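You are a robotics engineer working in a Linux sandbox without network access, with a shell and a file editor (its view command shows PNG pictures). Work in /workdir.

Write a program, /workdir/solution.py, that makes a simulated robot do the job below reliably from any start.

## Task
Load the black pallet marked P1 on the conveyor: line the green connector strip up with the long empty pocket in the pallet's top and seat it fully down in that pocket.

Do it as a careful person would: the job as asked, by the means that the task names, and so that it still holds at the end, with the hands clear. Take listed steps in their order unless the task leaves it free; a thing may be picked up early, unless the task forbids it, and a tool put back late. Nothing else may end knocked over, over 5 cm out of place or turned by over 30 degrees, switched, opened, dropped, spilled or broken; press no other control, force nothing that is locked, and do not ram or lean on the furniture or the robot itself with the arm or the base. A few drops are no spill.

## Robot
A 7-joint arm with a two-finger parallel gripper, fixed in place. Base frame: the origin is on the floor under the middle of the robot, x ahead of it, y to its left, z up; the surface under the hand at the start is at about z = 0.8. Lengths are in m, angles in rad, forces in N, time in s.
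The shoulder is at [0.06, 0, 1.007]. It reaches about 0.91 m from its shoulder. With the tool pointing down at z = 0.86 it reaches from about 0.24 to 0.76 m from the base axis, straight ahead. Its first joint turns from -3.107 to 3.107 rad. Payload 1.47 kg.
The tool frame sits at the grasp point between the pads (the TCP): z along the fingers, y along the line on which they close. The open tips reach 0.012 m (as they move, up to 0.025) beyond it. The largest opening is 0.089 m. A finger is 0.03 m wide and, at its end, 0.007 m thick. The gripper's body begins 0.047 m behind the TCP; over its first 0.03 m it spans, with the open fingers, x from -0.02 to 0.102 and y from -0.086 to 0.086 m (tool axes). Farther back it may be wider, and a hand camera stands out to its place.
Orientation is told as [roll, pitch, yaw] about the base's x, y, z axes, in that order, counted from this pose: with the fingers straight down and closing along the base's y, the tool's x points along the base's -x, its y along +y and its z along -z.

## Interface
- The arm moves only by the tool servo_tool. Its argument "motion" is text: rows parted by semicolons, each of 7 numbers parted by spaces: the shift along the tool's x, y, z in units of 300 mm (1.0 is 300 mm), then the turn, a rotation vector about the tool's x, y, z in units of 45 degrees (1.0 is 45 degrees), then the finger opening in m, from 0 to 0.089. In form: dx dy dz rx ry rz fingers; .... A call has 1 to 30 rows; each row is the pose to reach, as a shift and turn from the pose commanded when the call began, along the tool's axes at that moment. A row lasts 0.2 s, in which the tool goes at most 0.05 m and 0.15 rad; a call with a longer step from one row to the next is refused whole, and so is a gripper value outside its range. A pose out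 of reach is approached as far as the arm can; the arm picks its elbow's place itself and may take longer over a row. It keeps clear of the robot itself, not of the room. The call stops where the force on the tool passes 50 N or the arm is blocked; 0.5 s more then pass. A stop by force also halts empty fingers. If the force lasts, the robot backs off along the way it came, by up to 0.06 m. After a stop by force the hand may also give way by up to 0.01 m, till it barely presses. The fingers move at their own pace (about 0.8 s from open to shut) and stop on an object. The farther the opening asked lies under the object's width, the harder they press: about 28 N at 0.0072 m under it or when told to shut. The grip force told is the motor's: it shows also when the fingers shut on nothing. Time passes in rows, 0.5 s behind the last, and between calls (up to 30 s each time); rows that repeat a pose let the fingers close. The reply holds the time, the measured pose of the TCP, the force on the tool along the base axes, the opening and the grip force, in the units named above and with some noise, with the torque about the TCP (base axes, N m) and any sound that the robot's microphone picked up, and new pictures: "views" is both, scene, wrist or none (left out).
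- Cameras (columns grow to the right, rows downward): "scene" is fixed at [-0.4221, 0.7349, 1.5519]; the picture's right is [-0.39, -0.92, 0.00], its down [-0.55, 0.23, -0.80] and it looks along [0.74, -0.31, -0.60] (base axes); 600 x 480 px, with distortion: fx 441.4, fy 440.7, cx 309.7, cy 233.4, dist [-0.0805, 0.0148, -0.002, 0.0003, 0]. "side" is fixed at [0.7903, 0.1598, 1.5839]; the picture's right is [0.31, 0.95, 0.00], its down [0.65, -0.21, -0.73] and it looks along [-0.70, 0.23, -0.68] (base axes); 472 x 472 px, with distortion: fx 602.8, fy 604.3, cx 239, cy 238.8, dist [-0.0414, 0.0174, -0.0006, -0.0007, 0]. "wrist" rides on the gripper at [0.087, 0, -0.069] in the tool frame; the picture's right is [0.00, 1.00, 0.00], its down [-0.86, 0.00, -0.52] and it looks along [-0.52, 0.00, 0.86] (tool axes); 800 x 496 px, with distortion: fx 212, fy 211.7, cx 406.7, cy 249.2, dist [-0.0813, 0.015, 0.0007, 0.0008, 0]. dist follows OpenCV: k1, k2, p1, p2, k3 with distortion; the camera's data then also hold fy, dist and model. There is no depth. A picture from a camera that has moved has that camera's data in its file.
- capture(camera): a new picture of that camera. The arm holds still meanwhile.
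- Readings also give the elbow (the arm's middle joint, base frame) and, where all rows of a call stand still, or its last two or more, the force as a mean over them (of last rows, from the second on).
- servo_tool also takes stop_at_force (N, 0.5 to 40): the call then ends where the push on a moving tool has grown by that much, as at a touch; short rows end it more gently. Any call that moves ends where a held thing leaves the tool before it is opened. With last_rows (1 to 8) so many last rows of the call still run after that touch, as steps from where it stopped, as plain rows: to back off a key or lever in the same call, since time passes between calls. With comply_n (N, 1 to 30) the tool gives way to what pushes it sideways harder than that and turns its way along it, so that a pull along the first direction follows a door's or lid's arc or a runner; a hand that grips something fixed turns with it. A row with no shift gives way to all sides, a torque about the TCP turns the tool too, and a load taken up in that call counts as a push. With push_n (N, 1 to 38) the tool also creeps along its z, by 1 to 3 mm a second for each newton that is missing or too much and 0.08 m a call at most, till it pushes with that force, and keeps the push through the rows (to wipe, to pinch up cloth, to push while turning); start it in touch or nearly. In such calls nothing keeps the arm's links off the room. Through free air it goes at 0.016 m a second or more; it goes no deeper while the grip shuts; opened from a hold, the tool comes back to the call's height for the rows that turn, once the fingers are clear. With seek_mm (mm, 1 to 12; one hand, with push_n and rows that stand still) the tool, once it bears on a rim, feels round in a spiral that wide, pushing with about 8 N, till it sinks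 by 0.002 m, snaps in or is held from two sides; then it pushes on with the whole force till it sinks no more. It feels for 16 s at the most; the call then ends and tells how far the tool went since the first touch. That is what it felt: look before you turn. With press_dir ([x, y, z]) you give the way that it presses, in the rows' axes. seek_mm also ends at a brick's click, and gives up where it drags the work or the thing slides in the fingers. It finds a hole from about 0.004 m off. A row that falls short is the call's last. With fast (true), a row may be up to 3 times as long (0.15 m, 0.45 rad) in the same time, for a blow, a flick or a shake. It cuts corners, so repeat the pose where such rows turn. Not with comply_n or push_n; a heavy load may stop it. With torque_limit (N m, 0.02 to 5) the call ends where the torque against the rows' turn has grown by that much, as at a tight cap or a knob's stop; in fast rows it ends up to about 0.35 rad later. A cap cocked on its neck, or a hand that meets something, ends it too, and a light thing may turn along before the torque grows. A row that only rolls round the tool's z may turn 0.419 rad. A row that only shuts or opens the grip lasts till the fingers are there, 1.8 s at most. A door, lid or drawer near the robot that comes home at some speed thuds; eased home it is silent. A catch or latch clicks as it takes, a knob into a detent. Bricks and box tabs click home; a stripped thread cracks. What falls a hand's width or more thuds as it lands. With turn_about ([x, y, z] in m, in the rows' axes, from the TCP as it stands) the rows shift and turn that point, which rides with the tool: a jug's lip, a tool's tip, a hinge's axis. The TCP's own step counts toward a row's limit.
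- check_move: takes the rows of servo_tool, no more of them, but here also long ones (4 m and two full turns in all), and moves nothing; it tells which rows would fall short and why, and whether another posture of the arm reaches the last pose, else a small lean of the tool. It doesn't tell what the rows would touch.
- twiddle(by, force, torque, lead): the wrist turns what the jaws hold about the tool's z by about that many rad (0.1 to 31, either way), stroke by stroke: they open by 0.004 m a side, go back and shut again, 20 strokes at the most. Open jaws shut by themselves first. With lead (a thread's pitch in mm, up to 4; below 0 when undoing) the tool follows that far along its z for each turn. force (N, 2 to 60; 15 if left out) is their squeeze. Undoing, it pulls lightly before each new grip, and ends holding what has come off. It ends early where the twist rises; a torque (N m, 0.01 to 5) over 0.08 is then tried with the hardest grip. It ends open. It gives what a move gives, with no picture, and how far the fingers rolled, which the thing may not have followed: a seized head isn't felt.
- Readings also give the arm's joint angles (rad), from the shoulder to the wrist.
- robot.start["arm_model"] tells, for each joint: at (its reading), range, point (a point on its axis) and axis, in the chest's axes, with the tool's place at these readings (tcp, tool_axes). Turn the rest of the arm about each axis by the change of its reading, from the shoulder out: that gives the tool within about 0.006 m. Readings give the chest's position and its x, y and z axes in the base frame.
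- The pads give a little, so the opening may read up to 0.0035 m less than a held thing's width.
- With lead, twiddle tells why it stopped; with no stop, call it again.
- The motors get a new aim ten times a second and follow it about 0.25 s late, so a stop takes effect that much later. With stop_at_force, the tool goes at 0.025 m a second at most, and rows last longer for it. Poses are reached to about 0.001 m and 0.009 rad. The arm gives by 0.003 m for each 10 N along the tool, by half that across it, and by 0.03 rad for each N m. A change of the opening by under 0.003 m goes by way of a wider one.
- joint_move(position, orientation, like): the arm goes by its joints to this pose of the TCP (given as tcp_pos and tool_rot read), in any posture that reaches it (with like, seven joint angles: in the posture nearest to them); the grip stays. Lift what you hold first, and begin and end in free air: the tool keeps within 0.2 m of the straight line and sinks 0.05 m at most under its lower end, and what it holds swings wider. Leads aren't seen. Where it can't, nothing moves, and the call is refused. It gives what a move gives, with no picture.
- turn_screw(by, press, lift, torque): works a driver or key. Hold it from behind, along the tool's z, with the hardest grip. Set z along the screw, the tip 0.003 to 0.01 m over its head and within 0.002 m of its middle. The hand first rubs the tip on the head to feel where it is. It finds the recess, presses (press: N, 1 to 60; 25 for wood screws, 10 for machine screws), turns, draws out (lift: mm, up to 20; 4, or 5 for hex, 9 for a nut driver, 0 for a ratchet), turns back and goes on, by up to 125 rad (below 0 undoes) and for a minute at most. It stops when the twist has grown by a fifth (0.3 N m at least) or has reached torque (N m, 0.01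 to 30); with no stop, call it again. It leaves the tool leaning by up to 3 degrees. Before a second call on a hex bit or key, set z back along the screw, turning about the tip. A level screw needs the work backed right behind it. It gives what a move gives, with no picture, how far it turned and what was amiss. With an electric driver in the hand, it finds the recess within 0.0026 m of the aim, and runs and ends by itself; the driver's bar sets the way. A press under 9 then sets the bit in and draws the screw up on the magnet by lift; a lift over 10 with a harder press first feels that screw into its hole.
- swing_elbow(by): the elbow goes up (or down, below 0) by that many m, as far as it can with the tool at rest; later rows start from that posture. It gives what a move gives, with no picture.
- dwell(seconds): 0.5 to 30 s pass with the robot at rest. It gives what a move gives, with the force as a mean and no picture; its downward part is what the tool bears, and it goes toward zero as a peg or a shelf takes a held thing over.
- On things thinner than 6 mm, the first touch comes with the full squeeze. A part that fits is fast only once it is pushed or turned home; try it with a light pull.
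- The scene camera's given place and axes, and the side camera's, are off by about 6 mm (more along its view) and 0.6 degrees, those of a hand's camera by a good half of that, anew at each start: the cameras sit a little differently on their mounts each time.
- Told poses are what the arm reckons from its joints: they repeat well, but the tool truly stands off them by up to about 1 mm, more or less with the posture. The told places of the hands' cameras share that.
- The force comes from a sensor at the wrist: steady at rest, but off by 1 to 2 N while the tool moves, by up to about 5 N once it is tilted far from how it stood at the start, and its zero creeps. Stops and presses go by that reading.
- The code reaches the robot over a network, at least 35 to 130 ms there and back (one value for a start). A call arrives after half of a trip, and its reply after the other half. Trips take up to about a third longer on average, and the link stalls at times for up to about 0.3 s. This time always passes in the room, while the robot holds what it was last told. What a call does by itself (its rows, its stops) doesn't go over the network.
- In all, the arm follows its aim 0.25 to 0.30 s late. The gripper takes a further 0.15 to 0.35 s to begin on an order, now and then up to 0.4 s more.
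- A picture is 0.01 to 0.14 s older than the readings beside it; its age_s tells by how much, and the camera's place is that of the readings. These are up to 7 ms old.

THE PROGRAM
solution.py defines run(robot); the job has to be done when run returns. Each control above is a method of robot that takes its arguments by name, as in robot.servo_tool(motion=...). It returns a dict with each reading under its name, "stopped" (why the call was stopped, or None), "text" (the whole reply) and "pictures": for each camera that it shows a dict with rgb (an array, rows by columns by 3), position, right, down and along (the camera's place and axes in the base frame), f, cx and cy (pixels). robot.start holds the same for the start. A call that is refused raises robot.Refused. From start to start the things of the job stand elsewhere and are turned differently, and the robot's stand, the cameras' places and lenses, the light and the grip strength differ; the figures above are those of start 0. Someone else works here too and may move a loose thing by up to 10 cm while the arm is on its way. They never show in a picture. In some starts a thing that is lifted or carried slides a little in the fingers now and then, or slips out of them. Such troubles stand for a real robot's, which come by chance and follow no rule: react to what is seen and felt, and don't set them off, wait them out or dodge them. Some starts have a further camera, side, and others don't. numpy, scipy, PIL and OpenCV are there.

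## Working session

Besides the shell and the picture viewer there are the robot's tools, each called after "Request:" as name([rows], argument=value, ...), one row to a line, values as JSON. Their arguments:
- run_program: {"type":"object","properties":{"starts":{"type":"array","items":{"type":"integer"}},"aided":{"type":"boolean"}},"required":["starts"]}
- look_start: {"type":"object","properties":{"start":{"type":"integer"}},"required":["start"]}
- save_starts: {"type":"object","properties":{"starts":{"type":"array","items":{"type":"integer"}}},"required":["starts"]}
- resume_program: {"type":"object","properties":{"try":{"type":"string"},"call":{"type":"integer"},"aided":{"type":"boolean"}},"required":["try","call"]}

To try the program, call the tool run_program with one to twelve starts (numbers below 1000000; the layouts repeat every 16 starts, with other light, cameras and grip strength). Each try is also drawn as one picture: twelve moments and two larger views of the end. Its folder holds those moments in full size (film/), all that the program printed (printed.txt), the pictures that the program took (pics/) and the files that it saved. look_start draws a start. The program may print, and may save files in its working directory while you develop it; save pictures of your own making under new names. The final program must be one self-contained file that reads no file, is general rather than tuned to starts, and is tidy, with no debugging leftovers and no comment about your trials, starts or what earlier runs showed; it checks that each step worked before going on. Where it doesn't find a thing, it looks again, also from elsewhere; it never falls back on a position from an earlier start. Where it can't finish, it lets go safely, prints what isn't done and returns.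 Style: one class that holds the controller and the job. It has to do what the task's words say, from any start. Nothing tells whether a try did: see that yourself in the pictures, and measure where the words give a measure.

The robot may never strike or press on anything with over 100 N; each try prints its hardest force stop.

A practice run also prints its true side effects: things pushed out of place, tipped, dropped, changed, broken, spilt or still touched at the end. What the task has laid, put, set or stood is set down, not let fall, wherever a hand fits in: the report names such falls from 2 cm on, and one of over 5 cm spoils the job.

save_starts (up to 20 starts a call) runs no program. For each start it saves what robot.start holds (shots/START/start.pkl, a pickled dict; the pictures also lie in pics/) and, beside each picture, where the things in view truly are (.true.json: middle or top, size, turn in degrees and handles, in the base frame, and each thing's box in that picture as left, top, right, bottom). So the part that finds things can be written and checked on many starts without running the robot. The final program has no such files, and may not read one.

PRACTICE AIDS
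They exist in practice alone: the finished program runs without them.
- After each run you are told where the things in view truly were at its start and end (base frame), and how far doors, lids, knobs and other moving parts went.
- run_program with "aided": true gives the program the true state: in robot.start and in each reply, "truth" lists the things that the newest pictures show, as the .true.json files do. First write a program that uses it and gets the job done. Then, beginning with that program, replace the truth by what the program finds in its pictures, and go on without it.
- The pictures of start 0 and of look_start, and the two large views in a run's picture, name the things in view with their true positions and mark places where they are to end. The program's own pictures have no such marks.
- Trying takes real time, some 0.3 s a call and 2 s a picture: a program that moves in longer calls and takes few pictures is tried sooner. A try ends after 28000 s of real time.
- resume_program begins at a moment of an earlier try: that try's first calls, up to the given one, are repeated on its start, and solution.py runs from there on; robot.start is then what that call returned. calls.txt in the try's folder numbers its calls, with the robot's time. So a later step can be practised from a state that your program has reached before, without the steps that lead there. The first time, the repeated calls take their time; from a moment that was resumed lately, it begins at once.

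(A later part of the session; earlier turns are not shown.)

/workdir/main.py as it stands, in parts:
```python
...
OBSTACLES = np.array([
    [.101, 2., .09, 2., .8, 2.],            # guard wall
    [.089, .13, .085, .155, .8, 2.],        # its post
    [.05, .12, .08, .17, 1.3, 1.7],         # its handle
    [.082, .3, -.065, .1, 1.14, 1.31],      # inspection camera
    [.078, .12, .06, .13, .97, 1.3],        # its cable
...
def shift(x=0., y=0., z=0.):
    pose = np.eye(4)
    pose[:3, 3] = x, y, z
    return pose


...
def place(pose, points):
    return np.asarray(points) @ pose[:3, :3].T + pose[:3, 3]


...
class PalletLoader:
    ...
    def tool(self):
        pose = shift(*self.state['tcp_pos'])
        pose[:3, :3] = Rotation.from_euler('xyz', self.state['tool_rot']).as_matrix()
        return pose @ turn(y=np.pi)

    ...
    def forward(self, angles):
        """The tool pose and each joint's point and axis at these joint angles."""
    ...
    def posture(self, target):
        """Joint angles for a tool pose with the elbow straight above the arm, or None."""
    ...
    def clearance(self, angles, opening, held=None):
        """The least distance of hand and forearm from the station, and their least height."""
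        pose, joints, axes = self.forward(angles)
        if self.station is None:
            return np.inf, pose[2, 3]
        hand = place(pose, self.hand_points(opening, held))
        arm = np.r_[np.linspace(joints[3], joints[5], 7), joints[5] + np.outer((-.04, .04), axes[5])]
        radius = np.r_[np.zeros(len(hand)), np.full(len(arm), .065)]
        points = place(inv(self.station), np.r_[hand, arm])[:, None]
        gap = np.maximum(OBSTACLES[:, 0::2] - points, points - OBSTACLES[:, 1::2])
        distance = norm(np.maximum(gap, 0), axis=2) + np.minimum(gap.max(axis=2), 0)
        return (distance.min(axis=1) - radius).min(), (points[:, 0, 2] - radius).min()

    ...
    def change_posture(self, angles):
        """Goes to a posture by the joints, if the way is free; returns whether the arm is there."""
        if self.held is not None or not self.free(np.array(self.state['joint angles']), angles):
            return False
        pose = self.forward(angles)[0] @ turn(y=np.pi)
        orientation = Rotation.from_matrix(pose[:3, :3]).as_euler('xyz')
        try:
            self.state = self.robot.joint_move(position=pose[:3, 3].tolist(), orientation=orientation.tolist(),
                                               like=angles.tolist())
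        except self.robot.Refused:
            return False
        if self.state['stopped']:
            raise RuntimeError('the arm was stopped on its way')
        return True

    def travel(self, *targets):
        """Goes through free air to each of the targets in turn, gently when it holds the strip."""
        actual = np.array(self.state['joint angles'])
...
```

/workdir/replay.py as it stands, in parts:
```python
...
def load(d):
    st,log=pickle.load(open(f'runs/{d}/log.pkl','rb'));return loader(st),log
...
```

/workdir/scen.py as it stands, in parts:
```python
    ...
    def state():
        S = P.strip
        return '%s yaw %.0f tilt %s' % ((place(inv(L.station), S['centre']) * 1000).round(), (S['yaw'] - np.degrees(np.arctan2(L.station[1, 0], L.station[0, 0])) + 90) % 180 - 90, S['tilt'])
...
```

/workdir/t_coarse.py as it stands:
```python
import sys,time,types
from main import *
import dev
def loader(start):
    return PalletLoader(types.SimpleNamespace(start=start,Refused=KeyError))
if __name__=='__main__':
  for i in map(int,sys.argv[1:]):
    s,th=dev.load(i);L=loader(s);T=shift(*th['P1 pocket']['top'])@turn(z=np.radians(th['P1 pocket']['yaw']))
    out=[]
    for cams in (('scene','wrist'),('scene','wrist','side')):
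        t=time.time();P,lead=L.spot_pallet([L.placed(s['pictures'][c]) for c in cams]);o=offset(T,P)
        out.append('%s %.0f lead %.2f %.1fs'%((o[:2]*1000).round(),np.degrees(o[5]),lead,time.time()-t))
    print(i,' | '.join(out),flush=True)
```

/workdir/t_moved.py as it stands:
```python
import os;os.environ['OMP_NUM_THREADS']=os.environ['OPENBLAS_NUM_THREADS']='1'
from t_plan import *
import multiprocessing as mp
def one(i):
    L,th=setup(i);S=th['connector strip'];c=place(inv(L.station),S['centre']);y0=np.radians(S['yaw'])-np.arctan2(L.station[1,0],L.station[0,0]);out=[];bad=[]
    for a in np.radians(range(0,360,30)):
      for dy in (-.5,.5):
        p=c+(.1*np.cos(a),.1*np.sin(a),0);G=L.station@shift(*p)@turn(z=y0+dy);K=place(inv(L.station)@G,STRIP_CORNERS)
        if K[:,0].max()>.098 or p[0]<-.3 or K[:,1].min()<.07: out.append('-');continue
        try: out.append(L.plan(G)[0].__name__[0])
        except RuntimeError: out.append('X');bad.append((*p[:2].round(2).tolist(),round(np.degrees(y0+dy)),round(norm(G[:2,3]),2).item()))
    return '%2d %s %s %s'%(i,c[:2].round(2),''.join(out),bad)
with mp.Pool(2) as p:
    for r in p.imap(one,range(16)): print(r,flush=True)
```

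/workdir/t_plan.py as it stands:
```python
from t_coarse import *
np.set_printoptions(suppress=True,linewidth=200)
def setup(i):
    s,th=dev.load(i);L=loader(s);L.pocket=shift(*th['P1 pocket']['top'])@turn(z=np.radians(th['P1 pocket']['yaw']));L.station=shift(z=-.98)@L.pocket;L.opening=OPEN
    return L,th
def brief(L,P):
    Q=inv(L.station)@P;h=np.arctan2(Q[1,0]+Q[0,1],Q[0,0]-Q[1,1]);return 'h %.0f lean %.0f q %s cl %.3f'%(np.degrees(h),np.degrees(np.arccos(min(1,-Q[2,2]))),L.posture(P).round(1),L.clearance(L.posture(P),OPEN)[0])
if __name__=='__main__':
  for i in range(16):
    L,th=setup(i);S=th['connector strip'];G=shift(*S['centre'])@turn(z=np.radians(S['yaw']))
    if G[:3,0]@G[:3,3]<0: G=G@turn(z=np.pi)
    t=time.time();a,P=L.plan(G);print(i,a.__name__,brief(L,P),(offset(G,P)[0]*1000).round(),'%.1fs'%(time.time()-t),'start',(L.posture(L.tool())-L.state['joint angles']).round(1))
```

Request:
resume_program(try="runs/020_start321", call=29, aided=true)

```text
start 321: the program ran to its end; ended at 59 s after 1 calls; force stops 0; side effects: none; picture: runs/023_start321/film.png
truly, at the start (base frame, m): connector strip middle [0.163, 0.752, 0.807], turned -10.0 degrees; P1 pocket top [0.374, 0.528, 0.98], turned 45.0 degrees; left end switch plunger middle [0.218, 0.383, 0.954], slid to -0.0 (shut 0.0, open 0.004)
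truly, at the end (base frame, m): connector strip middle [0.132, 0.845, 0.807], turned -24.0 degrees; P1 pocket top [0.374, 0.528, 0.98], turned 45.0 degrees; workpiece pallet middle [0.363, 0.528, 0.959], turned 45.0 degrees; left end switch plunger middle [0.218, 0.383, 0.954], slid to -0.0 (shut 0.0, open 0.004)
truly, parts that move: left end switch plunger slides from 0 (shut) to 4 (open) mm: -0 at the start, -0 to -0 on the way, -0 at the end; press lever turns from 0 (shut) to 100 (open) degrees: -0 at the start, -0 to -0 on the way, -0 at the end; press ram slides from 0 (shut) to 52 (open) mm: 0 at the start, 0 to 0 on the way, 0 at the end; tester lid turns from 0 (shut) to 100 (open) degrees: -0 at the start, -0 to -0 on the way, -0 at the end; test button slides from 0 (shut) to 4 (open) mm: -0 at the start, -0 to -0 on the way, -0 at the end
Setback: a pose is out of reach.
Setback: a pose is out of reach.
Not done: the strip was left where it lay.
```

```bash
cd /workdir && python - <<'EOF'
s=open('tracer.py').read()
s=s.replace("P.L = L\n","P.L = L\n    L.start_pose = np.eye(4); L.start_pose = inv(L.forward(np.array(robot.start['joint angles']))[0]) @ L.tool()\n")
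open('tracer.py','w').write(s)
EOF
cat main.py tracer.py > solution.py
```

```text
(no output)
```

Request:
resume_program(try="runs/020_start321", call=29, aided=true)

```text
start 321: the program ran to its end; ended at 213 s after 88 calls; force stops 0; side effects: none; picture: runs/024_start321/film.png
truly, at the start (base frame, m): connector strip middle [0.163, 0.752, 0.807], turned -10.0 degrees; P1 pocket top [0.374, 0.528, 0.98], turned 45.0 degrees; left end switch plunger middle [0.218, 0.383, 0.954], slid to -0.0 (shut 0.0, open 0.004)
truly, at the end (base frame, m): connector strip middle [0.373, 0.528, 0.987], turned -135.0 degrees; P1 pocket top [0.374, 0.528, 0.98], turned 45.0 degrees; left end switch plunger middle [0.218, 0.383, 0.954], slid to -0.0 (shut 0.0, open 0.004); workpiece pallet middle [0.363, 0.528, 0.959], turned 45.0 degrees; press lever middle [0.531, 0.226, 1.114], turned to -0.0 degrees (shut 0.0, open 100.0)
truly, parts that move: left end switch plunger slides from 0 (shut) to 4 (open) mm: -0 at the start, -0 to -0 on the way, -0 at the end; press lever turns from 0 (shut) to 100 (open) degrees: -0 at the start, -0 to -0 on the way, -0 at the end; press ram slides from 0 (shut) to 52 (open) mm: 0 at the start, 0 to 0 on the way, 0 at the end; tester lid turns from 0 (shut) to 100 (open) degrees: -0 at the start, -0 to -0 on the way, -0 at the end; test button slides from 0 (shut) to 4 (open) mm: -0 at the start, -0 to -0 on the way, -0 at the end
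Done: the strip is seated in P1.
```

```bash
cd /workdir && cut -c1-170 runs/024_start321/trace.txt | head -30
```

```text
find_pallet calls 2-17 t 88 -> True strip [0.0568 0.3964 0.807 ] yaw -69.4 tilt 0 q [-0.2  1.3  1.9  1.7 -1.   1.4  0.9]
find_strip calls 18-18 t 88 ->  strip [0.0568 0.3964 0.807 ] yaw -69.4 tilt 0 q [-0.2  1.3  1.9  1.7 -1.   1.4  0.9]
   ! call 24 fetch/slide/straight ['the forearm leant on something, up to 30 N']
   ! call 25 fetch/slide/straight ['the forearm leant on something, up to 51 N', 'stopped in row 5: the arm was blocked (forearm on something outside); the commanded pose
   ! call 26 fetch/slide/straight ['the forearm leant on something, up to 30 N']
 slide calls 23-27 t 115 -> None strip [0.0568 0.3964 0.807 ] yaw -69.4 tilt 0 q [ 1.2  1.   0.8  1.5 -2.   1.4  2.2]
find_strip calls 30-30 t 118 ->  strip [0.0568 0.3964 0.807 ] yaw -69.4 tilt 0 q [ 1.3  1.   0.8  1.6 -2.   1.4  2.2]
   ! call 34 fetch/slide/straight ['the forearm leant on something, up to 48 N', 'stopped in row 10: the arm was blocked (forearm on something outside); the commanded pos
   ! call 35 fetch/slide/straight ['the forearm leant on something, up to 24 N']
 slide calls 33-35 t 128 -> None strip [0.0568 0.3964 0.807 ] yaw -69.4 tilt 0 q [ 1.4  1.2  0.7  0.9 -2.   1.3  1.9]
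find_strip calls 38-38 t 131 ->  strip [0.0568 0.3964 0.807 ] yaw -69.4 tilt 0 q [ 1.4  1.2  0.7  1.  -2.   1.3  1.9]
 slide calls 42-46 t 149 -> None strip [-0.0256  0.3476  0.807 ] yaw -69.4 tilt 0 q [ 1.8  0.8 -0.1  1.5 -1.5  1.   2.2]
find_strip calls 49-49 t 151 ->  strip [-0.0256  0.3476  0.807 ] yaw -69.4 tilt 0 q [ 1.8  0.8 -0.1  1.6 -1.5  1.   2.2]
 slide calls 52-56 t 170 -> None strip [-0.0974  0.2937  0.807 ] yaw -69.4 tilt 0 q [ 0.8  0.7  0.8  1.5 -0.4  0.8 -0.5]
find_strip calls 59-59 t 174 ->  strip [-0.0974  0.2937  0.807 ] yaw -69.4 tilt 0 q [ 0.8  0.7  0.8  1.6 -0.4  0.9 -0.6]
 pick calls 62-66 t 183 -> None strip [-0.0981  0.2944  0.867 ] yaw -69.4 tilt 0 q [ 1.1  0.9  0.7  1.2 -0.5  1.3 -1. ]
carry calls 68-71 t 193 -> None strip [-0.0064  0.0016  1.013 ] yaw -0.4 tilt 1 q [ 0.8  0.4  0.4  1.3 -0.2  1.4  0.3]
insert calls 72-78 t 201 -> None strip [-0.      0.0023  0.987 ] yaw -0.4 tilt 0 q [ 0.8  0.5  0.4  1.3 -0.1  1.4  0.3]
find_strip calls 80-80 t 202 ->  strip [-0.      0.0023  0.987 ] yaw -0.4 tilt 0 q [ 0.8  0.5  0.4  1.3 -0.1  1.4  0.3]
seated calls 81-86 t 210 -> True strip [-0.      0.0023  0.987 ] yaw -0.4 tilt 0 q [ 0.6  0.4  0.5  1.4 -0.2  1.4 -0.5]
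```

```bash
cd /workdir && cat > t_q.py <<'EOF'
from replay import *
L,log=load(sys.argv[1]);a,b=map(int,sys.argv[2:4])
L.start_pose = np.eye(4); L.start_pose = inv(L.forward(np.array(L.robot.start['joint angles']))[0]) @ L.tool()
print(L.robot.start['joint angles'])
for k,e in enumerate(log,1):
    if not (a<=k<=b) or e['kind']=='capture': continue
    L.state=e['state'];r=e['reply'];q=np.array(r['joint angles']);p=L.posture(L.tool())
    L.station=None if e['pocket'] is None else shift(z=-e['pocket'][2,3])@e['pocket']
    print(k,e['kind'][:5],'/'.join(e['stack'][-2:]),q.round(2),'plan',None if p is None else p.round(1),'cl',np.round(L.clearance(q,.046),3),'like' in e['kw'] and np.round(e['kw']['like'],1))
EOF
python t_q.py 024_start321 1 58; grep -l "leant" runs/*/trace.txt
```

```text
[1.52, 0.925, -0.063, 0.887, -0.141, 1.091, 0.689]
1 servo set_fingers [ 1.52  0.93 -0.06  0.89 -0.14  1.09  0.69] plan [ 1.5  0.9  0.   0.9 -0.2  1.1  0.7] cl [  inf 0.915] False
2 servo find_pallet/travel [ 0.05  0.75  2.52  1.64 -0.86  1.74  0.74] plan [ 1.8 -0.5  0.   1.7 -0.1  1.4  0.2] cl [ inf 1.29] False
4 servo find_pallet/travel [-0.28  0.91  2.61  1.69 -1.    1.93  0.86] plan [ 1.3 -0.5  0.   1.8 -0.1  1.4  0.2] cl [  inf 1.289] False
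6 servo find_pallet/travel [ 0.13  0.93  1.81  1.32 -0.98  1.91  0.8 ] plan [ 1.1  0.2  0.   1.4 -0.   1.5  0.2] cl [  inf 1.099] False
8 servo find_pallet/travel [ 0.16  0.92  1.79  1.28 -0.98  1.91  0.82] plan [ 1.1  0.2  0.   1.4 -0.   1.5  0.3] cl [0.043 1.075] False
10 servo find_pallet/travel [ 0.3   0.96  1.56  1.25 -0.97  1.75  1.6 ] plan [ 1.1  0.4  0.   1.3 -0.   1.4  1.1] cl [0.028 1.003] False
12 servo find_pallet/travel [ 0.15  1.01  1.7   1.38 -1.03  1.77  0.81] plan [1.1 0.3 0.  1.5 0.  1.4 0.2] cl [0.029 1.004] False
14 servo find_pallet/travel [ 0.12  1.09  1.76  1.35 -1.12  1.84 -0.02] plan [ 1.   0.3  0.   1.4  0.   1.4 -0.6] cl [0.029 1.004] False
16 servo find_pallet/travel [-0.18  1.25  1.88  1.71 -1.04  1.43  0.85] plan [ 0.9  0.1  0.   1.8  0.4  1.1 -0.1] cl [0.018 0.993] False
19 servo fetch/travel [ 1.36  1.25  0.81  0.99 -2.1   1.33  1.89] plan [ 1.7  1.1  0.   1.  -1.5  1.   2. ] cl [0.054 0.846] False
21 servo fetch/travel [ 1.35  1.25  0.81  0.99 -2.1   1.31  1.89] plan [ 1.7  1.1  0.   1.  -1.5  1.   2. ] cl [0.05  0.847] False
23 servo slide/set_fingers [ 1.35  1.25  0.81  0.99 -2.1   1.31  1.89] plan [ 1.7  1.1  0.   1.  -1.5  1.   2. ] cl [0.05  0.846] False
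24 servo slide/straight [ 1.42  1.4   0.79  0.74 -2.13  1.21  1.82] plan [ 1.7  1.3  0.   0.7 -1.4  0.9  1.9] cl [0.022 0.821] False
25 servo slide/straight [ 1.42  1.4   0.78  0.72 -2.13  1.2   1.83] plan [ 1.7  1.3  0.   0.7 -1.4  0.9  1.9] cl [0.02  0.822] False
26 servo slide/straight [ 1.24  1.11  0.74  1.39 -2.1   1.35  2.16] plan [ 1.7  1.   0.   1.4 -1.6  1.   2.3] cl [0.039 0.797] False
27 servo slide/straight [ 1.25  1.01  0.78  1.52 -2.05  1.41  2.18] plan [ 1.8  0.8  0.   1.5 -1.6  1.   2.3] cl [0.072 0.823] False
28 servo set_fingers [ 1.25  1.01  0.78  1.52 -2.05  1.41  2.18] plan [ 1.8  0.8  0.   1.5 -1.6  1.   2.3] cl [0.072 0.824] False
29 servo straight [ 1.25  0.98  0.79  1.56 -2.02  1.44  2.19] plan [ 1.8  0.8  0.   1.5 -1.6  1.   2.3] cl [0.084 0.831] False
31 servo fetch/travel [ 1.43  1.26  0.74  0.93 -2.05  1.29  1.88] plan [ 1.7  1.1  0.   0.9 -1.4  1.   1.9] cl [0.062 0.846] False
33 servo slide/set_fingers [ 1.43  1.26  0.74  0.93 -2.05  1.29  1.88] plan [ 1.7  1.1  0.   0.9 -1.4  1.   1.9] cl [0.062 0.846] False
34 servo slide/straight [ 1.5   1.43  0.73  0.59 -2.06  1.18  1.77] plan [ 1.7  1.3  0.   0.6 -1.4  1.   1.8] cl [0.022 0.835] False
35 servo slide/straight [ 1.44  1.23  0.73  0.9  -2.02  1.29  1.87] plan [ 1.7  1.1  0.   0.9 -1.4  1.   1.9] cl [0.059 0.868] False
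36 servo set_fingers [ 1.44  1.23  0.73  0.9  -2.02  1.29  1.87] plan [ 1.7  1.1  0.   0.9 -1.4  1.   1.9] cl [0.059 0.867] False
37 servo straight [ 1.44  1.18  0.73  0.98 -2.    1.33  1.9 ] plan [ 1.8  1.1  0.   1.  -1.4  1.   1.9] cl [0.079 0.875] False
39 joint fetch/travel [ 1.72  1.12 -0.01  0.97 -1.44  0.97  1.95] plan [ 1.7  1.1  0.   1.  -1.5  1.   2. ] cl [0.057 0.846] [ 1.7  1.1  0.   1.  -1.5  1.   2. ]
40 servo fetch/travel [ 1.71  1.11 -0.01  0.97 -1.44  0.96  1.95] plan [ 1.7  1.1  0.   1.  -1.4  1.   2. ] cl [0.056 0.847] False
42 servo slide/set_fingers [ 1.71  1.11 -0.01  0.97 -1.44  0.96  1.95] plan [ 1.7  1.1  0.   1.  -1.4  1.   2. ] cl [0.056 0.847] False
43 servo slide/straight [ 1.66  1.31 -0.01  0.71 -1.42  0.93  1.87] plan [ 1.7  1.3  0.   0.7 -1.4  0.9  1.9] cl [0.018 0.816] False
44 servo slide/straight [ 1.66  1.31 -0.01  0.72 -1.43  0.92  1.88] plan [ 1.7  1.3  0.   0.7 -1.4  0.9  1.9] cl [0.019 0.811] False
45 servo slide/straight [ 1.76  0.92 -0.09  1.4  -1.58  0.91  2.25] plan [ 1.7  0.9  0.   1.4 -1.6  1.   2.2] cl [0.093 0.81 ] False
46 servo slide/straight [ 1.81  0.79 -0.07  1.52 -1.55  0.96  2.24] plan [ 1.8  0.8  0.   1.5 -1.6  1.   2.2] cl [0.127 0.84 ] False
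47 servo set_fingers [ 1.81  0.8  -0.07  1.52 -1.55  0.96  2.24] plan [ 1.8  0.8  0.   1.5 -1.6  1.   2.2] cl [0.127 0.839] False
48 servo straight [ 1.83  0.76 -0.06  1.57 -1.54  0.98  2.24] plan [ 1.8  0.8  0.   1.6 -1.6  1.   2.2] cl [0.138 0.847] False
50 servo fetch/travel [ 1.13  1.04  0.7   0.87 -0.43  1.13 -0.6 ] plan [ 1.4  0.9  0.   0.9  0.2  1.1 -0.8] cl [0.056 0.873] False
52 servo slide/set_fingers [ 1.13  1.04  0.7   0.87 -0.43  1.13 -0.6 ] plan [ 1.4  0.9  0.   0.9  0.2  1.1 -0.8] cl [0.056 0.873] False
53 servo slide/straight [ 1.18  1.15  0.67  0.82 -0.44  1.07 -0.62] plan [ 1.5  1.1  0.   0.8  0.2  1.  -0.9] cl [0.027 0.819] False
54 servo slide/straight [ 1.18  1.16  0.66  0.82 -0.44  1.06 -0.61] plan [ 1.5  1.1  0.   0.8  0.2  1.  -0.9] cl [0.024 0.815] False
55 servo slide/straight [ 0.91  0.81  0.73  1.54 -0.44  0.75 -0.51] plan [ 1.5  0.7  0.   1.6  0.3  0.7 -0.9] cl [0.045 0.814] False
56 servo slide/straight [ 0.85  0.71  0.79  1.55 -0.37  0.85 -0.54] plan [ 1.5  0.6  0.   1.6  0.3  0.8 -0.9] cl [0.084 0.869] False
57 servo set_fingers [ 0.85  0.71  0.79  1.55 -0.37  0.85 -0.54] plan [ 1.5  0.6  0.   1.6  0.3  0.8 -0.9] cl [0.083 0.867] False
58 servo straight [ 0.83  0.67  0.81  1.55 -0.35  0.88 -0.55] plan [ 1.4  0.5  0.   1.6  0.3  0.9 -0.9] cl [0.098 0.887] False
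runs/009_start48/trace.txt
runs/009_start50/trace.txt
runs/024_start321/trace.txt
```

```bash
cd /workdir && cat > t_el.py <<'EOF'
from replay import *
rows=[]
for d in sorted(x.split('/')[1] for p in sys.argv[1:] for x in glob.glob(f'runs/{p}*/log.pkl')):
    L,log=load(d);worst=(0,);mq=0;low=(9,)
    L.start_pose = np.eye(4); L.start_pose = inv(L.forward(np.array(L.robot.start['joint angles']))[0]) @ L.tool()
    for k,e in enumerate(log,1):
        if e['kind']=='capture': continue
        L.state=e['state'];q=np.array(L.state['joint angles']);p=L.posture(L.tool());mq=max(mq,abs(q[2]))
        if p is None: continue
        dev_=norm(L.forward(q)[1][3]-L.forward(p)[1][3])
        if dev_>worst[0]: worst=(round(dev_,2),k,'/'.join(e['stack'][-2:]),q.round(1).tolist())
    print(d,'max q3 %.1f'%mq,*worst);del L,log
EOF
python t_el.py 016 017 018 021; cat > solution.py <<'EOF'
import numpy as np
def run(robot):
    print(robot.start['joint angles'], robot.start['elbow'], robot.start['tcp_pos'], robot.start['time_s'])
    for by in (.3, .3):
        r = robot.swing_elbow(by=by)
        print(r['text'].replace('\n', ' | '))
EOF
head -3 runs/024_start321/calls.txt; sed -n 45,52p runs/024_start321/calls.txt
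```

```text
016_start106 max q3 0.6 0.05 5 find_pallet/travel [0.9, -0.6, -0.1, 1.8, -0.2, 1.5, 0.2]
016_start111 max q3 0.5 0.11 2 find_pallet/travel [0.5, -0.6, 0.4, 1.8, 0.3, 1.5, -0.1]
016_start209 max q3 0.4 0.06 4 find_pallet/travel [1.3, -0.6, -0.2, 1.8, -0.3, 1.5, 0.3]
016_start211 max q3 0.2 0.04 4 find_pallet/travel [1.0, -0.6, -0.1, 1.8, -0.2, 1.5, 0.3]
016_start50 max q3 0.5 0.16 1 set_fingers [-1.6, -0.7, 0.5, 1.5, 0.4, 2.2, 2.2]
016_start52 max q3 0.4 0.05 2 find_pallet/travel [0.9, -0.6, 0.2, 1.8, 0.1, 1.4, 0.0]
016_start61 max q3 0.4 0.04 2 find_pallet/travel [0.3, -0.6, 0.1, 1.8, 0.1, 1.4, 0.0]
016_start96 max q3 0.5 0.11 2 find_pallet/travel [0.4, -0.6, 0.4, 1.8, 0.3, 1.5, -0.1]
017_start224 max q3 0.6 0.07 175 set_down/straight [1.2, 0.8, 0.6, 1.4, -0.8, 1.9, -0.4]
017_start226 max q3 0.6 0.18 1 set_fingers [-1.5, -0.8, 0.5, 1.8, 0.4, 2.0, 2.2]
017_start227 max q3 0.6 0.07 88 pick/set_fingers [1.0, 0.8, 0.6, 1.5, -0.4, 1.0, -1.2]
017_start230 max q3 0.4 0.11 4 find_pallet/travel [1.6, -0.7, -0.3, 1.8, -0.5, 1.5, 0.5]
017_start231 max q3 0.7 0.11 2 find_pallet/travel [0.4, -0.6, 0.4, 1.8, 0.3, 1.5, -0.2]
017_start237 max q3 0.6 0.05 2 find_pallet/travel [0.2, -0.6, 0.2, 1.8, 0.1, 1.4, -0.0]
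017_start239 max q3 0.6 0.08 198 pick/straight [2.2, 0.8, -0.6, 1.7, -0.9, 0.9, 2.2]
017_start61 max q3 0.5 0.06 87 set_down/straight [0.8, 0.6, 0.5, 1.6, -0.8, 1.7, -0.6]
018_start240 max q3 0.4 0.08 4 find_pallet/travel [1.1, -0.7, -0.2, 1.8, -0.3, 1.5, 0.3]
018_start242 max q3 0.7 0.14 1 set_fingers [1.6, -0.6, -0.7, 1.6, -0.4, 2.0, -2.4]
018_start243 max q3 0.4 0.09 2 find_pallet/travel [0.7, -0.6, 0.3, 1.8, 0.2, 1.4, -0.1]
018_start246 max q3 0.4 0.04 4 find_pallet/travel [1.1, -0.6, -0.1, 1.8, -0.2, 1.4, 0.3]
018_start253 max q3 0.5 0.25 1 set_fingers [1.9, -0.9, -0.5, 1.5, -0.6, 2.4, -2.1]
021_start320 max q3 0.3 0.06 4 find_pallet/travel [1.0, -0.6, -0.2, 1.8, -0.3, 1.5, 0.3]
021_start321 max q3 0.4 0.05 33 slide/straight [1.8, 0.7, -0.4, 1.6, -0.4, 0.4, 1.1]
021_start326 max q3 0.5 0.09 2 find_pallet/travel [0.8, -0.6, 0.3, 1.8, 0.2, 1.4, -0.1]
1 2.0 s servo_tool
2 13.8 s servo_tool
3 13.8 s capture
45 88.1 s servo_tool
46 88.1 s capture
47 91.6 s capture
48 99.7 s servo_tool
49 99.7 s capture
50 103.3 s servo_tool
51 103.4 s capture
52 105.7 s servo_tool
```

Request:
resume_program(try="runs/024_start321", call=45, aided=true)

```text
start 321: the program ran to its end; ended at 91 s after 2 calls; force stops 0; side effects: none; picture: runs/025_start321/film.png
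truly, at the start (base frame, m): connector strip middle [0.163, 0.752, 0.807], turned -10.0 degrees; P1 pocket top [0.374, 0.528, 0.98], turned 45.0 degrees; left end switch plunger middle [0.218, 0.383, 0.954], slid to -0.0 (shut 0.0, open 0.004)
truly, at the end (base frame, m): connector strip middle [0.132, 0.845, 0.807], turned -24.0 degrees; P1 pocket top [0.374, 0.528, 0.98], turned 45.0 degrees; workpiece pallet middle [0.363, 0.528, 0.959], turned 45.0 degrees; left end switch plunger middle [0.218, 0.383, 0.954], slid to -0.0 (shut 0.0, open 0.004); press lever middle [0.531, 0.226, 1.114], turned to -0.0 degrees (shut 0.0, open 100.0); tester lid middle [0.659, 0.401, 0.863], turned to -0.0 degrees (shut 0.0, open 100.0); press ram middle [0.527, 0.173, 0.995], slid to 0.0 (shut 0.0, open 0.052)
truly, parts that move: left end switch plunger slides from 0 (shut) to 4 (open) mm: -0 at the start, -0 to -0 on the way, -0 at the end; press lever turns from 0 (shut) to 100 (open) degrees: -0 at the start, -0 to -0 on the way, -0 at the end; press ram slides from 0 (shut) to 52 (open) mm: 0 at the start, 0 to 0 on the way, 0 at the end; tester lid turns from 0 (shut) to 100 (open) degrees: -0 at the start, -0 to -0 on the way, -0 at the end; test button slides from 0 (shut) to 4 (open) mm: -0 at the start, -0 to -0 on the way, -0 at the end
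[-0.185, 1.253, 1.885, 1.707, -1.045, 1.428, 0.852] [0.3381, -0.0009, 1.1141] [0.3498, 0.4893, 1.0302] 88.1
time_s: 90.2 | tcp_pos: [0.3497, 0.4893, 1.0304] | tool_rot: [-0.4, 0.138, -2.396] | force: [0.1, -0.1, 0.1] | ft_torque: [0.0, 0.02, 0.01] | width: 0.0455 | grip_force: 0.1 | joint angles: [0.141, 0.208, 0.838, 1.778, 0.246, 1.021, 0.07] | elbow: [0.1481, 0.052, 1.2859] | out of reach, approached as far as the arm can: row 1 | chest position: [0.0, -0.0, 1.0071] | chest axes: [[1.0, 0.0, 0.0], [0.0, 1.0, 0.0], [0.0, 0.0, 1.0]]
time_s: 91.1 | tcp_pos: [0.3496, 0.4893, 1.0302] | tool_rot: [-0.4, 0.138, -2.396] | force: [-0.2, 0.0, -0.3] | ft_torque: [0.01, -0.01, -0.01] | width: 0.0455 | grip_force: 0.0 | joint angles: [0.14, 0.209, 0.841, 1.778, 0.244, 1.021, 0.072] | elbow: [0.1489, 0.052, 1.2861] | out of reach, approached as far as the arm can: row 1 | chest position: [0.0, -0.0, 1.0071] | chest axes: [[1.0, 0.0, 0.0], [0.0, 1.0, 0.0], [0.0, 0.0, 1.0]]
```

Request:
resume_program(try="runs/024_start321", call=50, aided=true)

```text
start 321: the program ran to its end; ended at 106 s after 2 calls; force stops 0; side effects: none; picture: runs/026_start321/film.png
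truly, at the start (base frame, m): connector strip middle [0.163, 0.752, 0.807], turned -10.0 degrees; P1 pocket top [0.374, 0.528, 0.98], turned 45.0 degrees; left end switch plunger middle [0.218, 0.383, 0.954], slid to -0.0 (shut 0.0, open 0.004)
truly, at the end (base frame, m): connector strip middle [0.132, 0.845, 0.807], turned -24.0 degrees; P1 pocket top [0.374, 0.528, 0.98], turned 45.0 degrees; workpiece pallet middle [0.363, 0.528, 0.959], turned 45.0 degrees
truly, parts that move: left end switch plunger slides from 0 (shut) to 4 (open) mm: -0 at the start, -0 to -0 on the way, -0 at the end; press lever turns from 0 (shut) to 100 (open) degrees: -0 at the start, -0 to -0 on the way, -0 at the end; tester lid turns from 0 (shut) to 100 (open) degrees: -0 at the start, -0 to -0 on the way, -0 at the end; press ram slides from 0 (shut) to 52 (open) mm: 0 at the start, 0 to 0 on the way, 0 at the end
[1.353, 1.25, 0.812, 0.993, -2.105, 1.307, 1.888] [0.0851, 0.2911, 1.0651] [0.1094, 0.8048, 0.8722] 103.3
time_s: 104.9 | tcp_pos: [0.1081, 0.8049, 0.8727] | tool_rot: [-0.005, 1.197, -2.508] | force: [0.1, -0.3, 0.0] | ft_torque: [0.01, 0.02, 0.02] | width: 0.0455 | grip_force: 0.1 | joint angles: [1.696, 1.115, 0.026, 0.965, -1.47, 0.976, 1.95] | elbow: [0.023, 0.284, 1.089] | out of reach, approached as far as the arm can: row 1 | chest position: [0.0, -0.0, 1.0071] | chest axes: [[1.0, 0.0, 0.0], [0.0, 1.0, 0.0], [0.0, 0.0, 1.0]]
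time_s: 105.8 | tcp_pos: [0.1085, 0.8047, 0.872] | tool_rot: [-0.002, 1.195, -2.505] | force: [-0.1, -0.3, 0.0] | ft_torque: [0.01, 0.01, -0.01] | width: 0.0455 | grip_force: 0.2 | joint angles: [1.695, 1.117, 0.028, 0.965, -1.471, 0.977, 1.95] | elbow: [0.0229, 0.2841, 1.0881] | out of reach, approached as far as the arm can: row 1 | chest position: [0.0, -0.0, 1.0071] | chest axes: [[1.0, 0.0, 0.0], [0.0, 1.0, 0.0], [0.0, 0.0, 1.0]]
```

```bash
cd /workdir && cat > t_fa.py <<'EOF'
from replay import *
L,log=load('024_start321')
L.start_pose = np.eye(4); L.start_pose = inv(L.forward(np.array(L.robot.start['joint angles']))[0]) @ L.tool()
for k in (21,24,25,26,34,43,44,45):
    e=log[k-1];L.state=e['state'];q=np.array(L.state['joint angles']);st=shift(z=-e['pocket'][2,3])@e['pocket']
    pose,J,A=L.forward(q);J=place(inv(st),J);A=A@st[:3,:3]
    print(k,'J4',(J[3]*1e3).round(),'J5',(J[4]*1e3).round(),'J6',(J[5]*1e3).round(),'ax6',A[5].round(2),'J7',(J[6]*1e3).round(),'leant' in e['reply']['text'])
print(log[24]['reply']['text'][-420:])
EOF
python t_fa.py; ls runs/024_start321/film
```

```text
21 J4 [-371.   41. 1065.] J5 [-217.  346.  985.] J6 [-217.  346.  985.] ax6 [-0.39 -0.26 -0.88] J7 [-126.  405.  928.] False
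24 J4 [-378.   57. 1021.] J5 [-187.  344.  954.] J6 [-187.  344.  954.] ax6 [-0.38 -0.19 -0.9 ] J7 [-92. 404. 902.] True
25 J4 [-379.   59. 1019.] J5 [-186.  345.  953.] J6 [-186.  345.  953.] ax6 [-0.37 -0.18 -0.91] J7 [-92. 405. 902.] True
26 J4 [-359.    8. 1103.] J5 [-248.  305.  951.] J6 [-248.  305.  951.] ax6 [-0.38 -0.49 -0.79] J7 [-163.  356.  878.] True
34 J4 [-393.   73. 1010.] J5 [-190.  355.  962.] J6 [-190.  355.  962.] ax6 [-0.37 -0.13 -0.92] J7 [-93. 415. 915.] True
43 J4 [-404.   81. 1031.] J5 [-182.  342.  952.] J6 [-182.  342.  952.] ax6 [-0.38 -0.24 -0.89] J7 [-89. 400. 896.] False
44 J4 [-404.   81. 1031.] J5 [-182.  340.  948.] J6 [-182.  340.  948.] ax6 [-0.38 -0.25 -0.89] J7 [-90. 399. 891.] False
45 J4 [-442.   70. 1144.] J5 [-246.  302.  969.] J6 [-246.  302.  969.] ax6 [-0.37 -0.57 -0.73] J7 [-164.  350.  890.] False
, 0.297, 1.0179]
joints allow a turn about the tool's z of: [1.222, -4.887]
the forearm leant on something, up to 51 N
chest position: [0.0, -0.0004, 1.0072]
chest axes: [[1.0, -0.0001, 0.0002], [0.0001, 1.0, 0.0003], [-0.0002, -0.0003, 1.0]]
hardest press of base, trunk or arm so far: 45 N
stops so far: 1
stopped in row 5: the arm was blocked (forearm on something outside); the commanded pose is now the measured one
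00_58s.png
01_76s.png
02_83s.png
03_100s.png
04_113s.png
05_121s.png
06_136s.png
07_143s.png
08_161s.png
09_180s.png
10_193s.png
11_213s.png
```

View /workdir/runs/024_start321/film/04_113s.png

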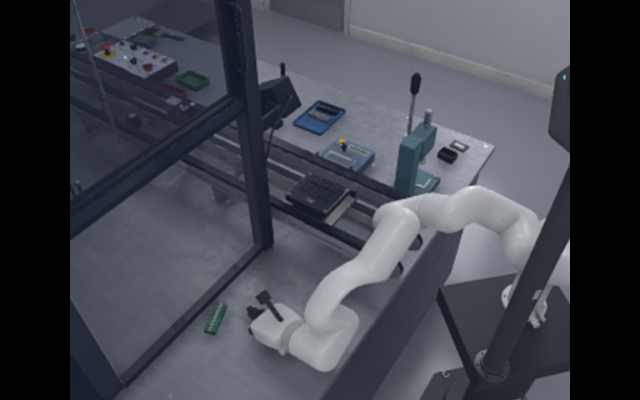

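```bash
cd /workdir && cat > t_fa.py <<'EOF'
from replay import *
L,log=load('024_start321')
L.start_pose = np.eye(4); L.start_pose = inv(L.forward(np.array(L.robot.start['joint angles']))[0]) @ L.tool()
for k in (21,24,25,26,34,43,44,45,55):
    e=log[k-1];L.state=e['state'];q=np.array(L.state['joint angles']);st=shift(z=-e['pocket'][2,3])@e['pocket']
    pose,J,A=L.forward(q);J=place(inv(st),J);A=A@st[:3,:3]
    foot=J[5]+A[4]*((J[3]-J[5])@A[4])
    def dist(P):
        P=P[:,None];gap=np.maximum(OBSTACLES[:,0::2]-P,P-OBSTACLES[:,1::2]);d=norm(np.maximum(gap,0),axis=2);i,j=np.unravel_index(d.argmin(),d.shape);return '%.0f at %d box %d'%(d.min()*1e3,i,j)
    print(k,'foot',(foot*1e3).round(),'ax4',A[3].round(2),'| line',dist(np.linspace(J[3],J[5],21)),'| axis5',dist(np.linspace(foot,J[5],21)),'| elbow->foot',dist(np.linspace(J[3],foot,5)),'leant' in e['reply']['text'])
EOF
python t_fa.py
```

```text
21 foot [-310.   43. 1113.] ax4 [-0.56  0.46  0.69] | line 112 at 5 box 9 | axis5 112 at 5 box 9 | elbow->foot 134 at 2 box 9 False
24 foot [-318.   50. 1070.] ax4 [-0.51  0.5   0.7 ] | line 90 at 5 box 7 | axis5 83 at 4 box 9 | elbow->foot 105 at 4 box 9 True
25 foot [-320.   51. 1068.] ax4 [-0.51  0.51  0.69] | line 90 at 5 box 7 | axis5 83 at 4 box 9 | elbow->foot 105 at 4 box 9 True
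26 foot [-298.   28. 1146.] ax4 [-0.59  0.53  0.61] | line 104 at 7 box 9 | axis5 110 at 7 box 9 | elbow->foot 155 at 1 box 9 True
34 foot [-338.   63. 1063.] ax4 [-0.55  0.51  0.66] | line 101 at 5 box 7 | axis5 97 at 4 box 9 | elbow->foot 114 at 4 box 9 True
43 foot [-383.  107. 1101.] ax4 [-0.76  0.65 -0.01] | line 114 at 6 box 7 | axis5 150 at 6 box 9 | elbow->foot 151 at 0 box 6 False
44 foot [-382.  108. 1101.] ax4 [-0.76  0.65 -0.01] | line 113 at 6 box 7 | axis5 149 at 6 box 9 | elbow->foot 151 at 0 box 6 False
45 foot [-413.  114. 1201.] ax4 [-0.79  0.61 -0.07] | line 163 at 11 box 7 | axis5 187 at 13 box 7 | elbow->foot 246 at 0 box 9 False
55 foot [-308.  -78. 1236.] ax4 [-0.54  0.69  0.48] | line 108 at 15 box 9 | axis5 119 at 16 box 9 | elbow->foot 224 at 0 box 9 False
```

```bash
cd /workdir && python - <<'EOF'
s=open('main.py').read()
def rep(a,b,n=1):
    global s
    assert s.count(a)==n,(a,s.count(a));s=s.replace(a,b)
rep('''        arm = np.r_[np.linspace(joints[3], joints[5], 7), joints[5] + np.outer((-.04, .04), axes[5])]
''','''        forearm, sides = np.linspace(joints[3], joints[5], 9), np.array([[-.04], [.04]])
        arm = np.r_[forearm, forearm[0] + sides * axes[3], forearm[2] + sides * axes[3], joints[5] + sides * axes[5]]
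''')
rep('''            raise RuntimeError('the arm was stopped on its way')

    def straight(''','''            raise RuntimeError('the arm was stopped on its way')
        if norm(self.state['elbow'] - self.forward(postures[-1])[1][3]) > .03:     # it has wandered from the plan
            self.state = self.robot.swing_elbow(by=.3)

    def straight(''')
open('main.py','w').write(s)
EOF
awk 'length>120' main.py; python t_plan.py; timeout 400 python t_moved.py; timeout 150 python t_cor.py | cut -c1-200
```

```text
0 pick h 72 lean 0 q [ 1.6  0.8  0.   1.4 -0.   1.  -0.5] cl 0.117 -12.0 0.0s start [ 0. -0. -0.  0. -0. -0.  0.]
1 slide h 35 lean 17 q [ 1.4  1.   0.   1.  -0.   0.9  0.1] cl 0.011 0.0 0.5s start [-0.4  0.   0.3  0.   0.1 -0.  -0.1]
2 slide h 140 lean 0 q [ 0.1  0.5  0.   1.8 -0.   0.9 -2.4] cl 0.009 -18.0 0.2s start [-1.9  0.6  0.7  0.1  0.8 -0.4  5.4]
3 pick h -58 lean 0 q [ 1.4  0.7  0.   1.5 -0.   1.   1.7] cl 0.084 -12.0 0.0s start [ 0.  0. -0.  0. -0.  0.  0.]
4 pick h 41 lean 0 q [1.6 0.5 0.  1.8 0.  0.9 0.1] cl 0.145 -12.0 0.0s start [ 0.  0. -0.  0. -0. -0.  0.]
5 pick h 48 lean 0 q [0.9 0.2 0.  2.2 0.  0.7 0.1] cl 0.118 -12.0 0.0s start [-0. -0.  0.  0.  0.  0. -0.]
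6 pick h 91 lean 0 q [ 1.4  0.7  0.   1.4  0.   1.  -1. ] cl 0.046 -12.0 0.0s start [-0.4  0.   0.3  0.   0.1 -0.  -0.1]
7 pick h -50 lean 0 q [ 1.4  0.3  0.   2.1 -0.   0.8  1.5] cl 0.167 -12.0 0.0s start [ 0. -0. -0.  0. -0. -0.  0.]
8 pick h 97 lean 0 q [ 1.4  0.5  0.   1.8  0.   0.9 -1. ] cl 0.081 -12.0 0.0s start [ 0.1 -0.  -0.   0.  -0.  -0.   0. ]
9 pick h 66 lean 0 q [ 1.3  0.   0.   2.5 -0.   0.7 -0.6] cl 0.079 -12.0 0.0s start [ 0.  0. -0.  0. -0. -0.  0.]
10 slide h 93 lean 34 q [ 1.6  1.1  0.   0.8  0.6  0.9 -1.2] cl 0.107 -2.0 0.6s start [-0.5  0.   0.3  0.   0.1 -0.  -0.2]
11 slide h 101 lean 17 q [ 1.6  1.1  0.   0.8  0.3  1.1 -1.1] cl 0.035 6.0 0.4s start [ 0.1 -0.  -0.1  0.  -0.  -0.   0. ]
12 pick h -24 lean 0 q [ 1.6  0.6  0.   1.7 -0.   0.9  1.2] cl 0.096 -12.0 0.0s start [-0. -0.  0. -0.  0.  0. -0.]
13 pick h 156 lean 6 q [ 0.7  0.8  0.   1.3 -0.1  1.  -2. ] cl 0.008 10.0 0.0s start [ 0. -0. -0.  0. -0. -0.  0.]
14 pick h 83 lean 0 q [ 1.1  0.5  0.   1.7 -0.   0.9 -1.1] cl 0.048 -12.0 0.0s start [ 0. -0. -0.  0. -0.  0.  0.]
15 slide h 83 lean 0 q [ 1.4  0.2  0.   2.2  0.   0.7 -0.9] cl 0.016 18.0 0.2s start [ 0. -0.  0.  0.  0. -0. -0.]
 0 [-0.08  0.47] pspppppppppppppppppppppp []
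 1 [0.01 0.31] ----s-sspspppppppppps--- []
 2 [0.04 0.39] ------ssppppppppppps---- []
 3 [-0.14  0.26] pppppppppppppppppppppppp []
 4 [-0.13  0.36] pppppppppppppppppppppppp []
 5 [-0.24  0.32] pppppppppp------pppppppp []
 6 [-0.02  0.23] ----psppppppppppppsssp-- []
 7 [-0.23  0.35] pppppppppp------pppppppp []
 8 [-0.09  0.26] pppppppppppppppppppppppp []
 9 [-0.2   0.27] pppppppppppppppppppppppp []
10 [-0.08  0.61] sXXXXXsssspspppppppppsss [(0.02, 0.61, 122, 0.87), (0.01, 0.66, 64, 0.89), (0.01, 0.66, 122, 0.89), (-0.03, 0.69, 64, 0.89), (-0.03, 0.69, 122, 0.89)]
11 [-0.06  0.42] sssssssspspsppppppppppss []
12 [-0.13  0.28] pppppppppppppppppppppppp []
13 [0.03 0.32] ------spppppppppppps---- []
14 [-0.04  0.2 ] -spspppppppppppp------ss []
15 [-0.26  0.14] sspppppp---------------- []
 0 6 cl15 over25 e1.63 t  0 | 6 cl15 over25 e1.51 t  0 | 6 cl22 over22 e1.74 t -0 | 6 cl22 over23 e1.74 t -0 | 6 cl22 over24 e1.75 t -0 | 6 cl14 over25 e1.58 t  0 | 6 cl27 over22 e1.69 t-34
 1 6 cl15 over25 e1.07 t  0 | 6 cl15 over25 e0.96 t  0 | 6 cl22 over22 e1.12 t -0 | 6 cl22 over23 e1.12 t -0 | 6 cl22 over25 e1.13 t -0 | 6 cl14 over25 e1.01 t  0 | 6 cl27 over22 e1.02 t-34
 2 6 cl15 over25 e1.16 t  0 | 6 cl15 over25 e0.91 t  0 | 6 cl22 over22 e1.63 t -0 | 6 cl22 over23 e1.63 t -0 | 6 cl22 over24 e1.64 t -0 | 6 cl14 over25 e1.24 t  0 | 6 cl27 over22 e1.70 t-34
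 3 6 cl15 over25 e0.75 t  0 | 6 cl15 over25 e0.53 t  0 | 6 cl22 over22 e0.94 t -0 | 6 cl22 over23 e0.94 t -0 | 6 cl22 over25 e0.95 t -0 | 6 cl14 over25 e0.60 t  0 | 6 cl27 over22 e0.83 t-34
 5 6 cl15 over25 e1.64 t  0 | 6 cl15 over25 e1.58 t  0 | 6 cl22 over22 e1.71 t -0 | 6 cl22 over23 e1.71 t -0 | 6 cl22 over24 e1.72 t -0 | 6 cl14 over25 e1.60 t  0 | 6 cl27 over22 e1.65 t-34
 6 6 cl16 over25 e1.37 t  0 | 6 cl15 over25 e1.30 t  0 | 6 cl22 over22 e1.40 t -0 | 6 cl22 over23 e1.40 t -0 | 6 cl22 over25 e1.41 t -0 | 6 cl14 over25 e1.32 t  0 | 6 cl27 over22 e1.32 t-34
 7 6 cl15 over25 e1.03 t  0 | 6 cl15 over25 e0.68 t  0 | 6 cl22 over22 e1.32 t -0 | 6 cl22 over23 e1.32 t -0 | 6 cl22 over25 e1.32 t -0 | 6 cl14 over25 e0.98 t  0 | 6 cl27 over22 e1.27 t-34
 9 6 cl15 over25 e1.64 t  0 | 6 cl15 over25 e1.50 t  0 | 6 cl22 over22 e1.80 t -0 | 6 cl22 over23 e1.80 t -0 | 6 cl22 over24 e1.81 t -0 | 6 cl14 over25 e1.61 t  0 | 6 cl27 over22 e1.76 t-34
10 6 cl15 over25 e1.36 t  0 | 6 cl15 over25 e1.21 t  0 | 6 cl22 over22 e1.51 t -0 | 6 cl22 over23 e1.51 t -0 | 6 cl22 over25 e1.52 t -0 | 6 cl14 over25 e1.31 t  0 | 6 cl27 over22 e1.46 t-34
13 6 cl15 over25 e1.76 t  0 | 6 cl15 over25 e1.71 t  0 | 6 cl22 over22 e1.78 t -0 | 6 cl22 over23 e1.78 t -0 | 6 cl22 over24 e1.79 t -0 | 6 cl14 over25 e1.72 t  0 | 6 cl27 over22 e1.72 t-34
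```

```bash
cd /workdir && cp main.py main_v7.py && cat main.py tracer.py > solution.py
```

```text
(no output)
```

Request:
resume_program(try="runs/020_start321", call=29, aided=true)

```text
start 321: the program ran to its end; ended at 183 s after 75 calls; force stops 0; side effects: none; picture: runs/027_start321/film.png
truly, at the start (base frame, m): connector strip middle [0.163, 0.752, 0.807], turned -10.0 degrees; P1 pocket top [0.374, 0.528, 0.98], turned 45.0 degrees; left end switch plunger middle [0.218, 0.383, 0.954], slid to -0.0 (shut 0.0, open 0.004)
truly, at the end (base frame, m): connector strip middle [0.374, 0.528, 0.987], turned -135.0 degrees; P1 pocket top [0.374, 0.528, 0.98], turned 45.0 degrees; left end switch plunger middle [0.218, 0.383, 0.954], slid to -0.0 (shut 0.0, open 0.004); workpiece pallet middle [0.363, 0.528, 0.959], turned 45.0 degrees; press lever middle [0.531, 0.226, 1.114], turned to -0.0 degrees (shut 0.0, open 100.0)
truly, parts that move: left end switch plunger slides from 0 (shut) to 4 (open) mm: -0 at the start, -0 to -0 on the way, -0 at the end; press lever turns from 0 (shut) to 100 (open) degrees: -0 at the start, -0 to -0 on the way, -0 at the end; press ram slides from 0 (shut) to 52 (open) mm: 0 at the start, 0 to 0 on the way, 0 at the end; tester lid turns from 0 (shut) to 100 (open) degrees: -0 at the start, -0 to -0 on the way, -0 at the end; test button slides from 0 (shut) to 4 (open) mm: -0 at the start, -0 to -0 on the way, -0 at the end
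Done: the strip is seated in P1.
```

```bash
cd /workdir && grep -v "swing\|^find_strip" runs/027_start321/trace.txt | cut -c1-150 | head -30; grep -c leant runs/027_start321/trace.txt; (cat main.py tracer.py scen.py; echo "POOL=['flip','rollp','rollm','d14','d10','d08','d065','d05','rimX','rimy'];COUNT=3") > solution.py
```

```text
   ! call 3 find_pallet/travel ['out of reach, approached as far as the arm can: row 1']
   ! call 6 find_pallet/travel ['out of reach, approached as far as the arm can: row 1']
   ! call 9 find_pallet/travel ['out of reach, approached as far as the arm can: row 1']
find_pallet calls 2-21 t 94 -> True strip [0.0515 0.3977 0.807 ] yaw -68.7 tilt 0 q [ 0.8  0.1  0.1  1.8  0.4  1.1 -0. ]
   ! call 24 fetch/travel ['out of reach, approached as far as the arm can: row 1']
 slide calls 26-30 t 117 -> None strip [-0.0282  0.3471  0.807 ] yaw -68.7 tilt 0 q [ 2.1  0.9 -0.5  1.5 -1.2  0.8  2.2]
 slide calls 36-40 t 139 -> None strip [-0.0994  0.2909  0.807 ] yaw -69.7 tilt 0 q [ 1.1  0.6  0.5  1.6 -0.1  0.8 -0.7]
 pick calls 47-51 t 151 -> None strip [-0.0994  0.2909  0.867 ] yaw -69.7 tilt 0 q [ 1.5  0.7  0.   1.2 -0.   1.2 -1.2]
   ! call 54 carry/travel ['out of reach, approached as far as the arm can: row 1']
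   ! call 57 carry/travel ['out of reach, approached as far as the arm can: row 1']
carry calls 53-58 t 162 -> None strip [-0.006   0.0015  1.013 ] yaw 0.3 tilt 0 q [ 1.4  0.5 -0.5  1.3  0.2  1.4  0.1]
insert calls 59-65 t 170 -> None strip [0.0003 0.0022 0.987 ] yaw 0.3 tilt 0 q [ 1.3  0.5 -0.4  1.2  0.2  1.5  0.1]
seated calls 68-74 t 180 -> True strip [0.0003 0.0022 0.987 ] yaw 0.3 tilt 0 q [ 0.9  0.3  0.1  1.4 -0.1  1.4 -0.6]
0
```

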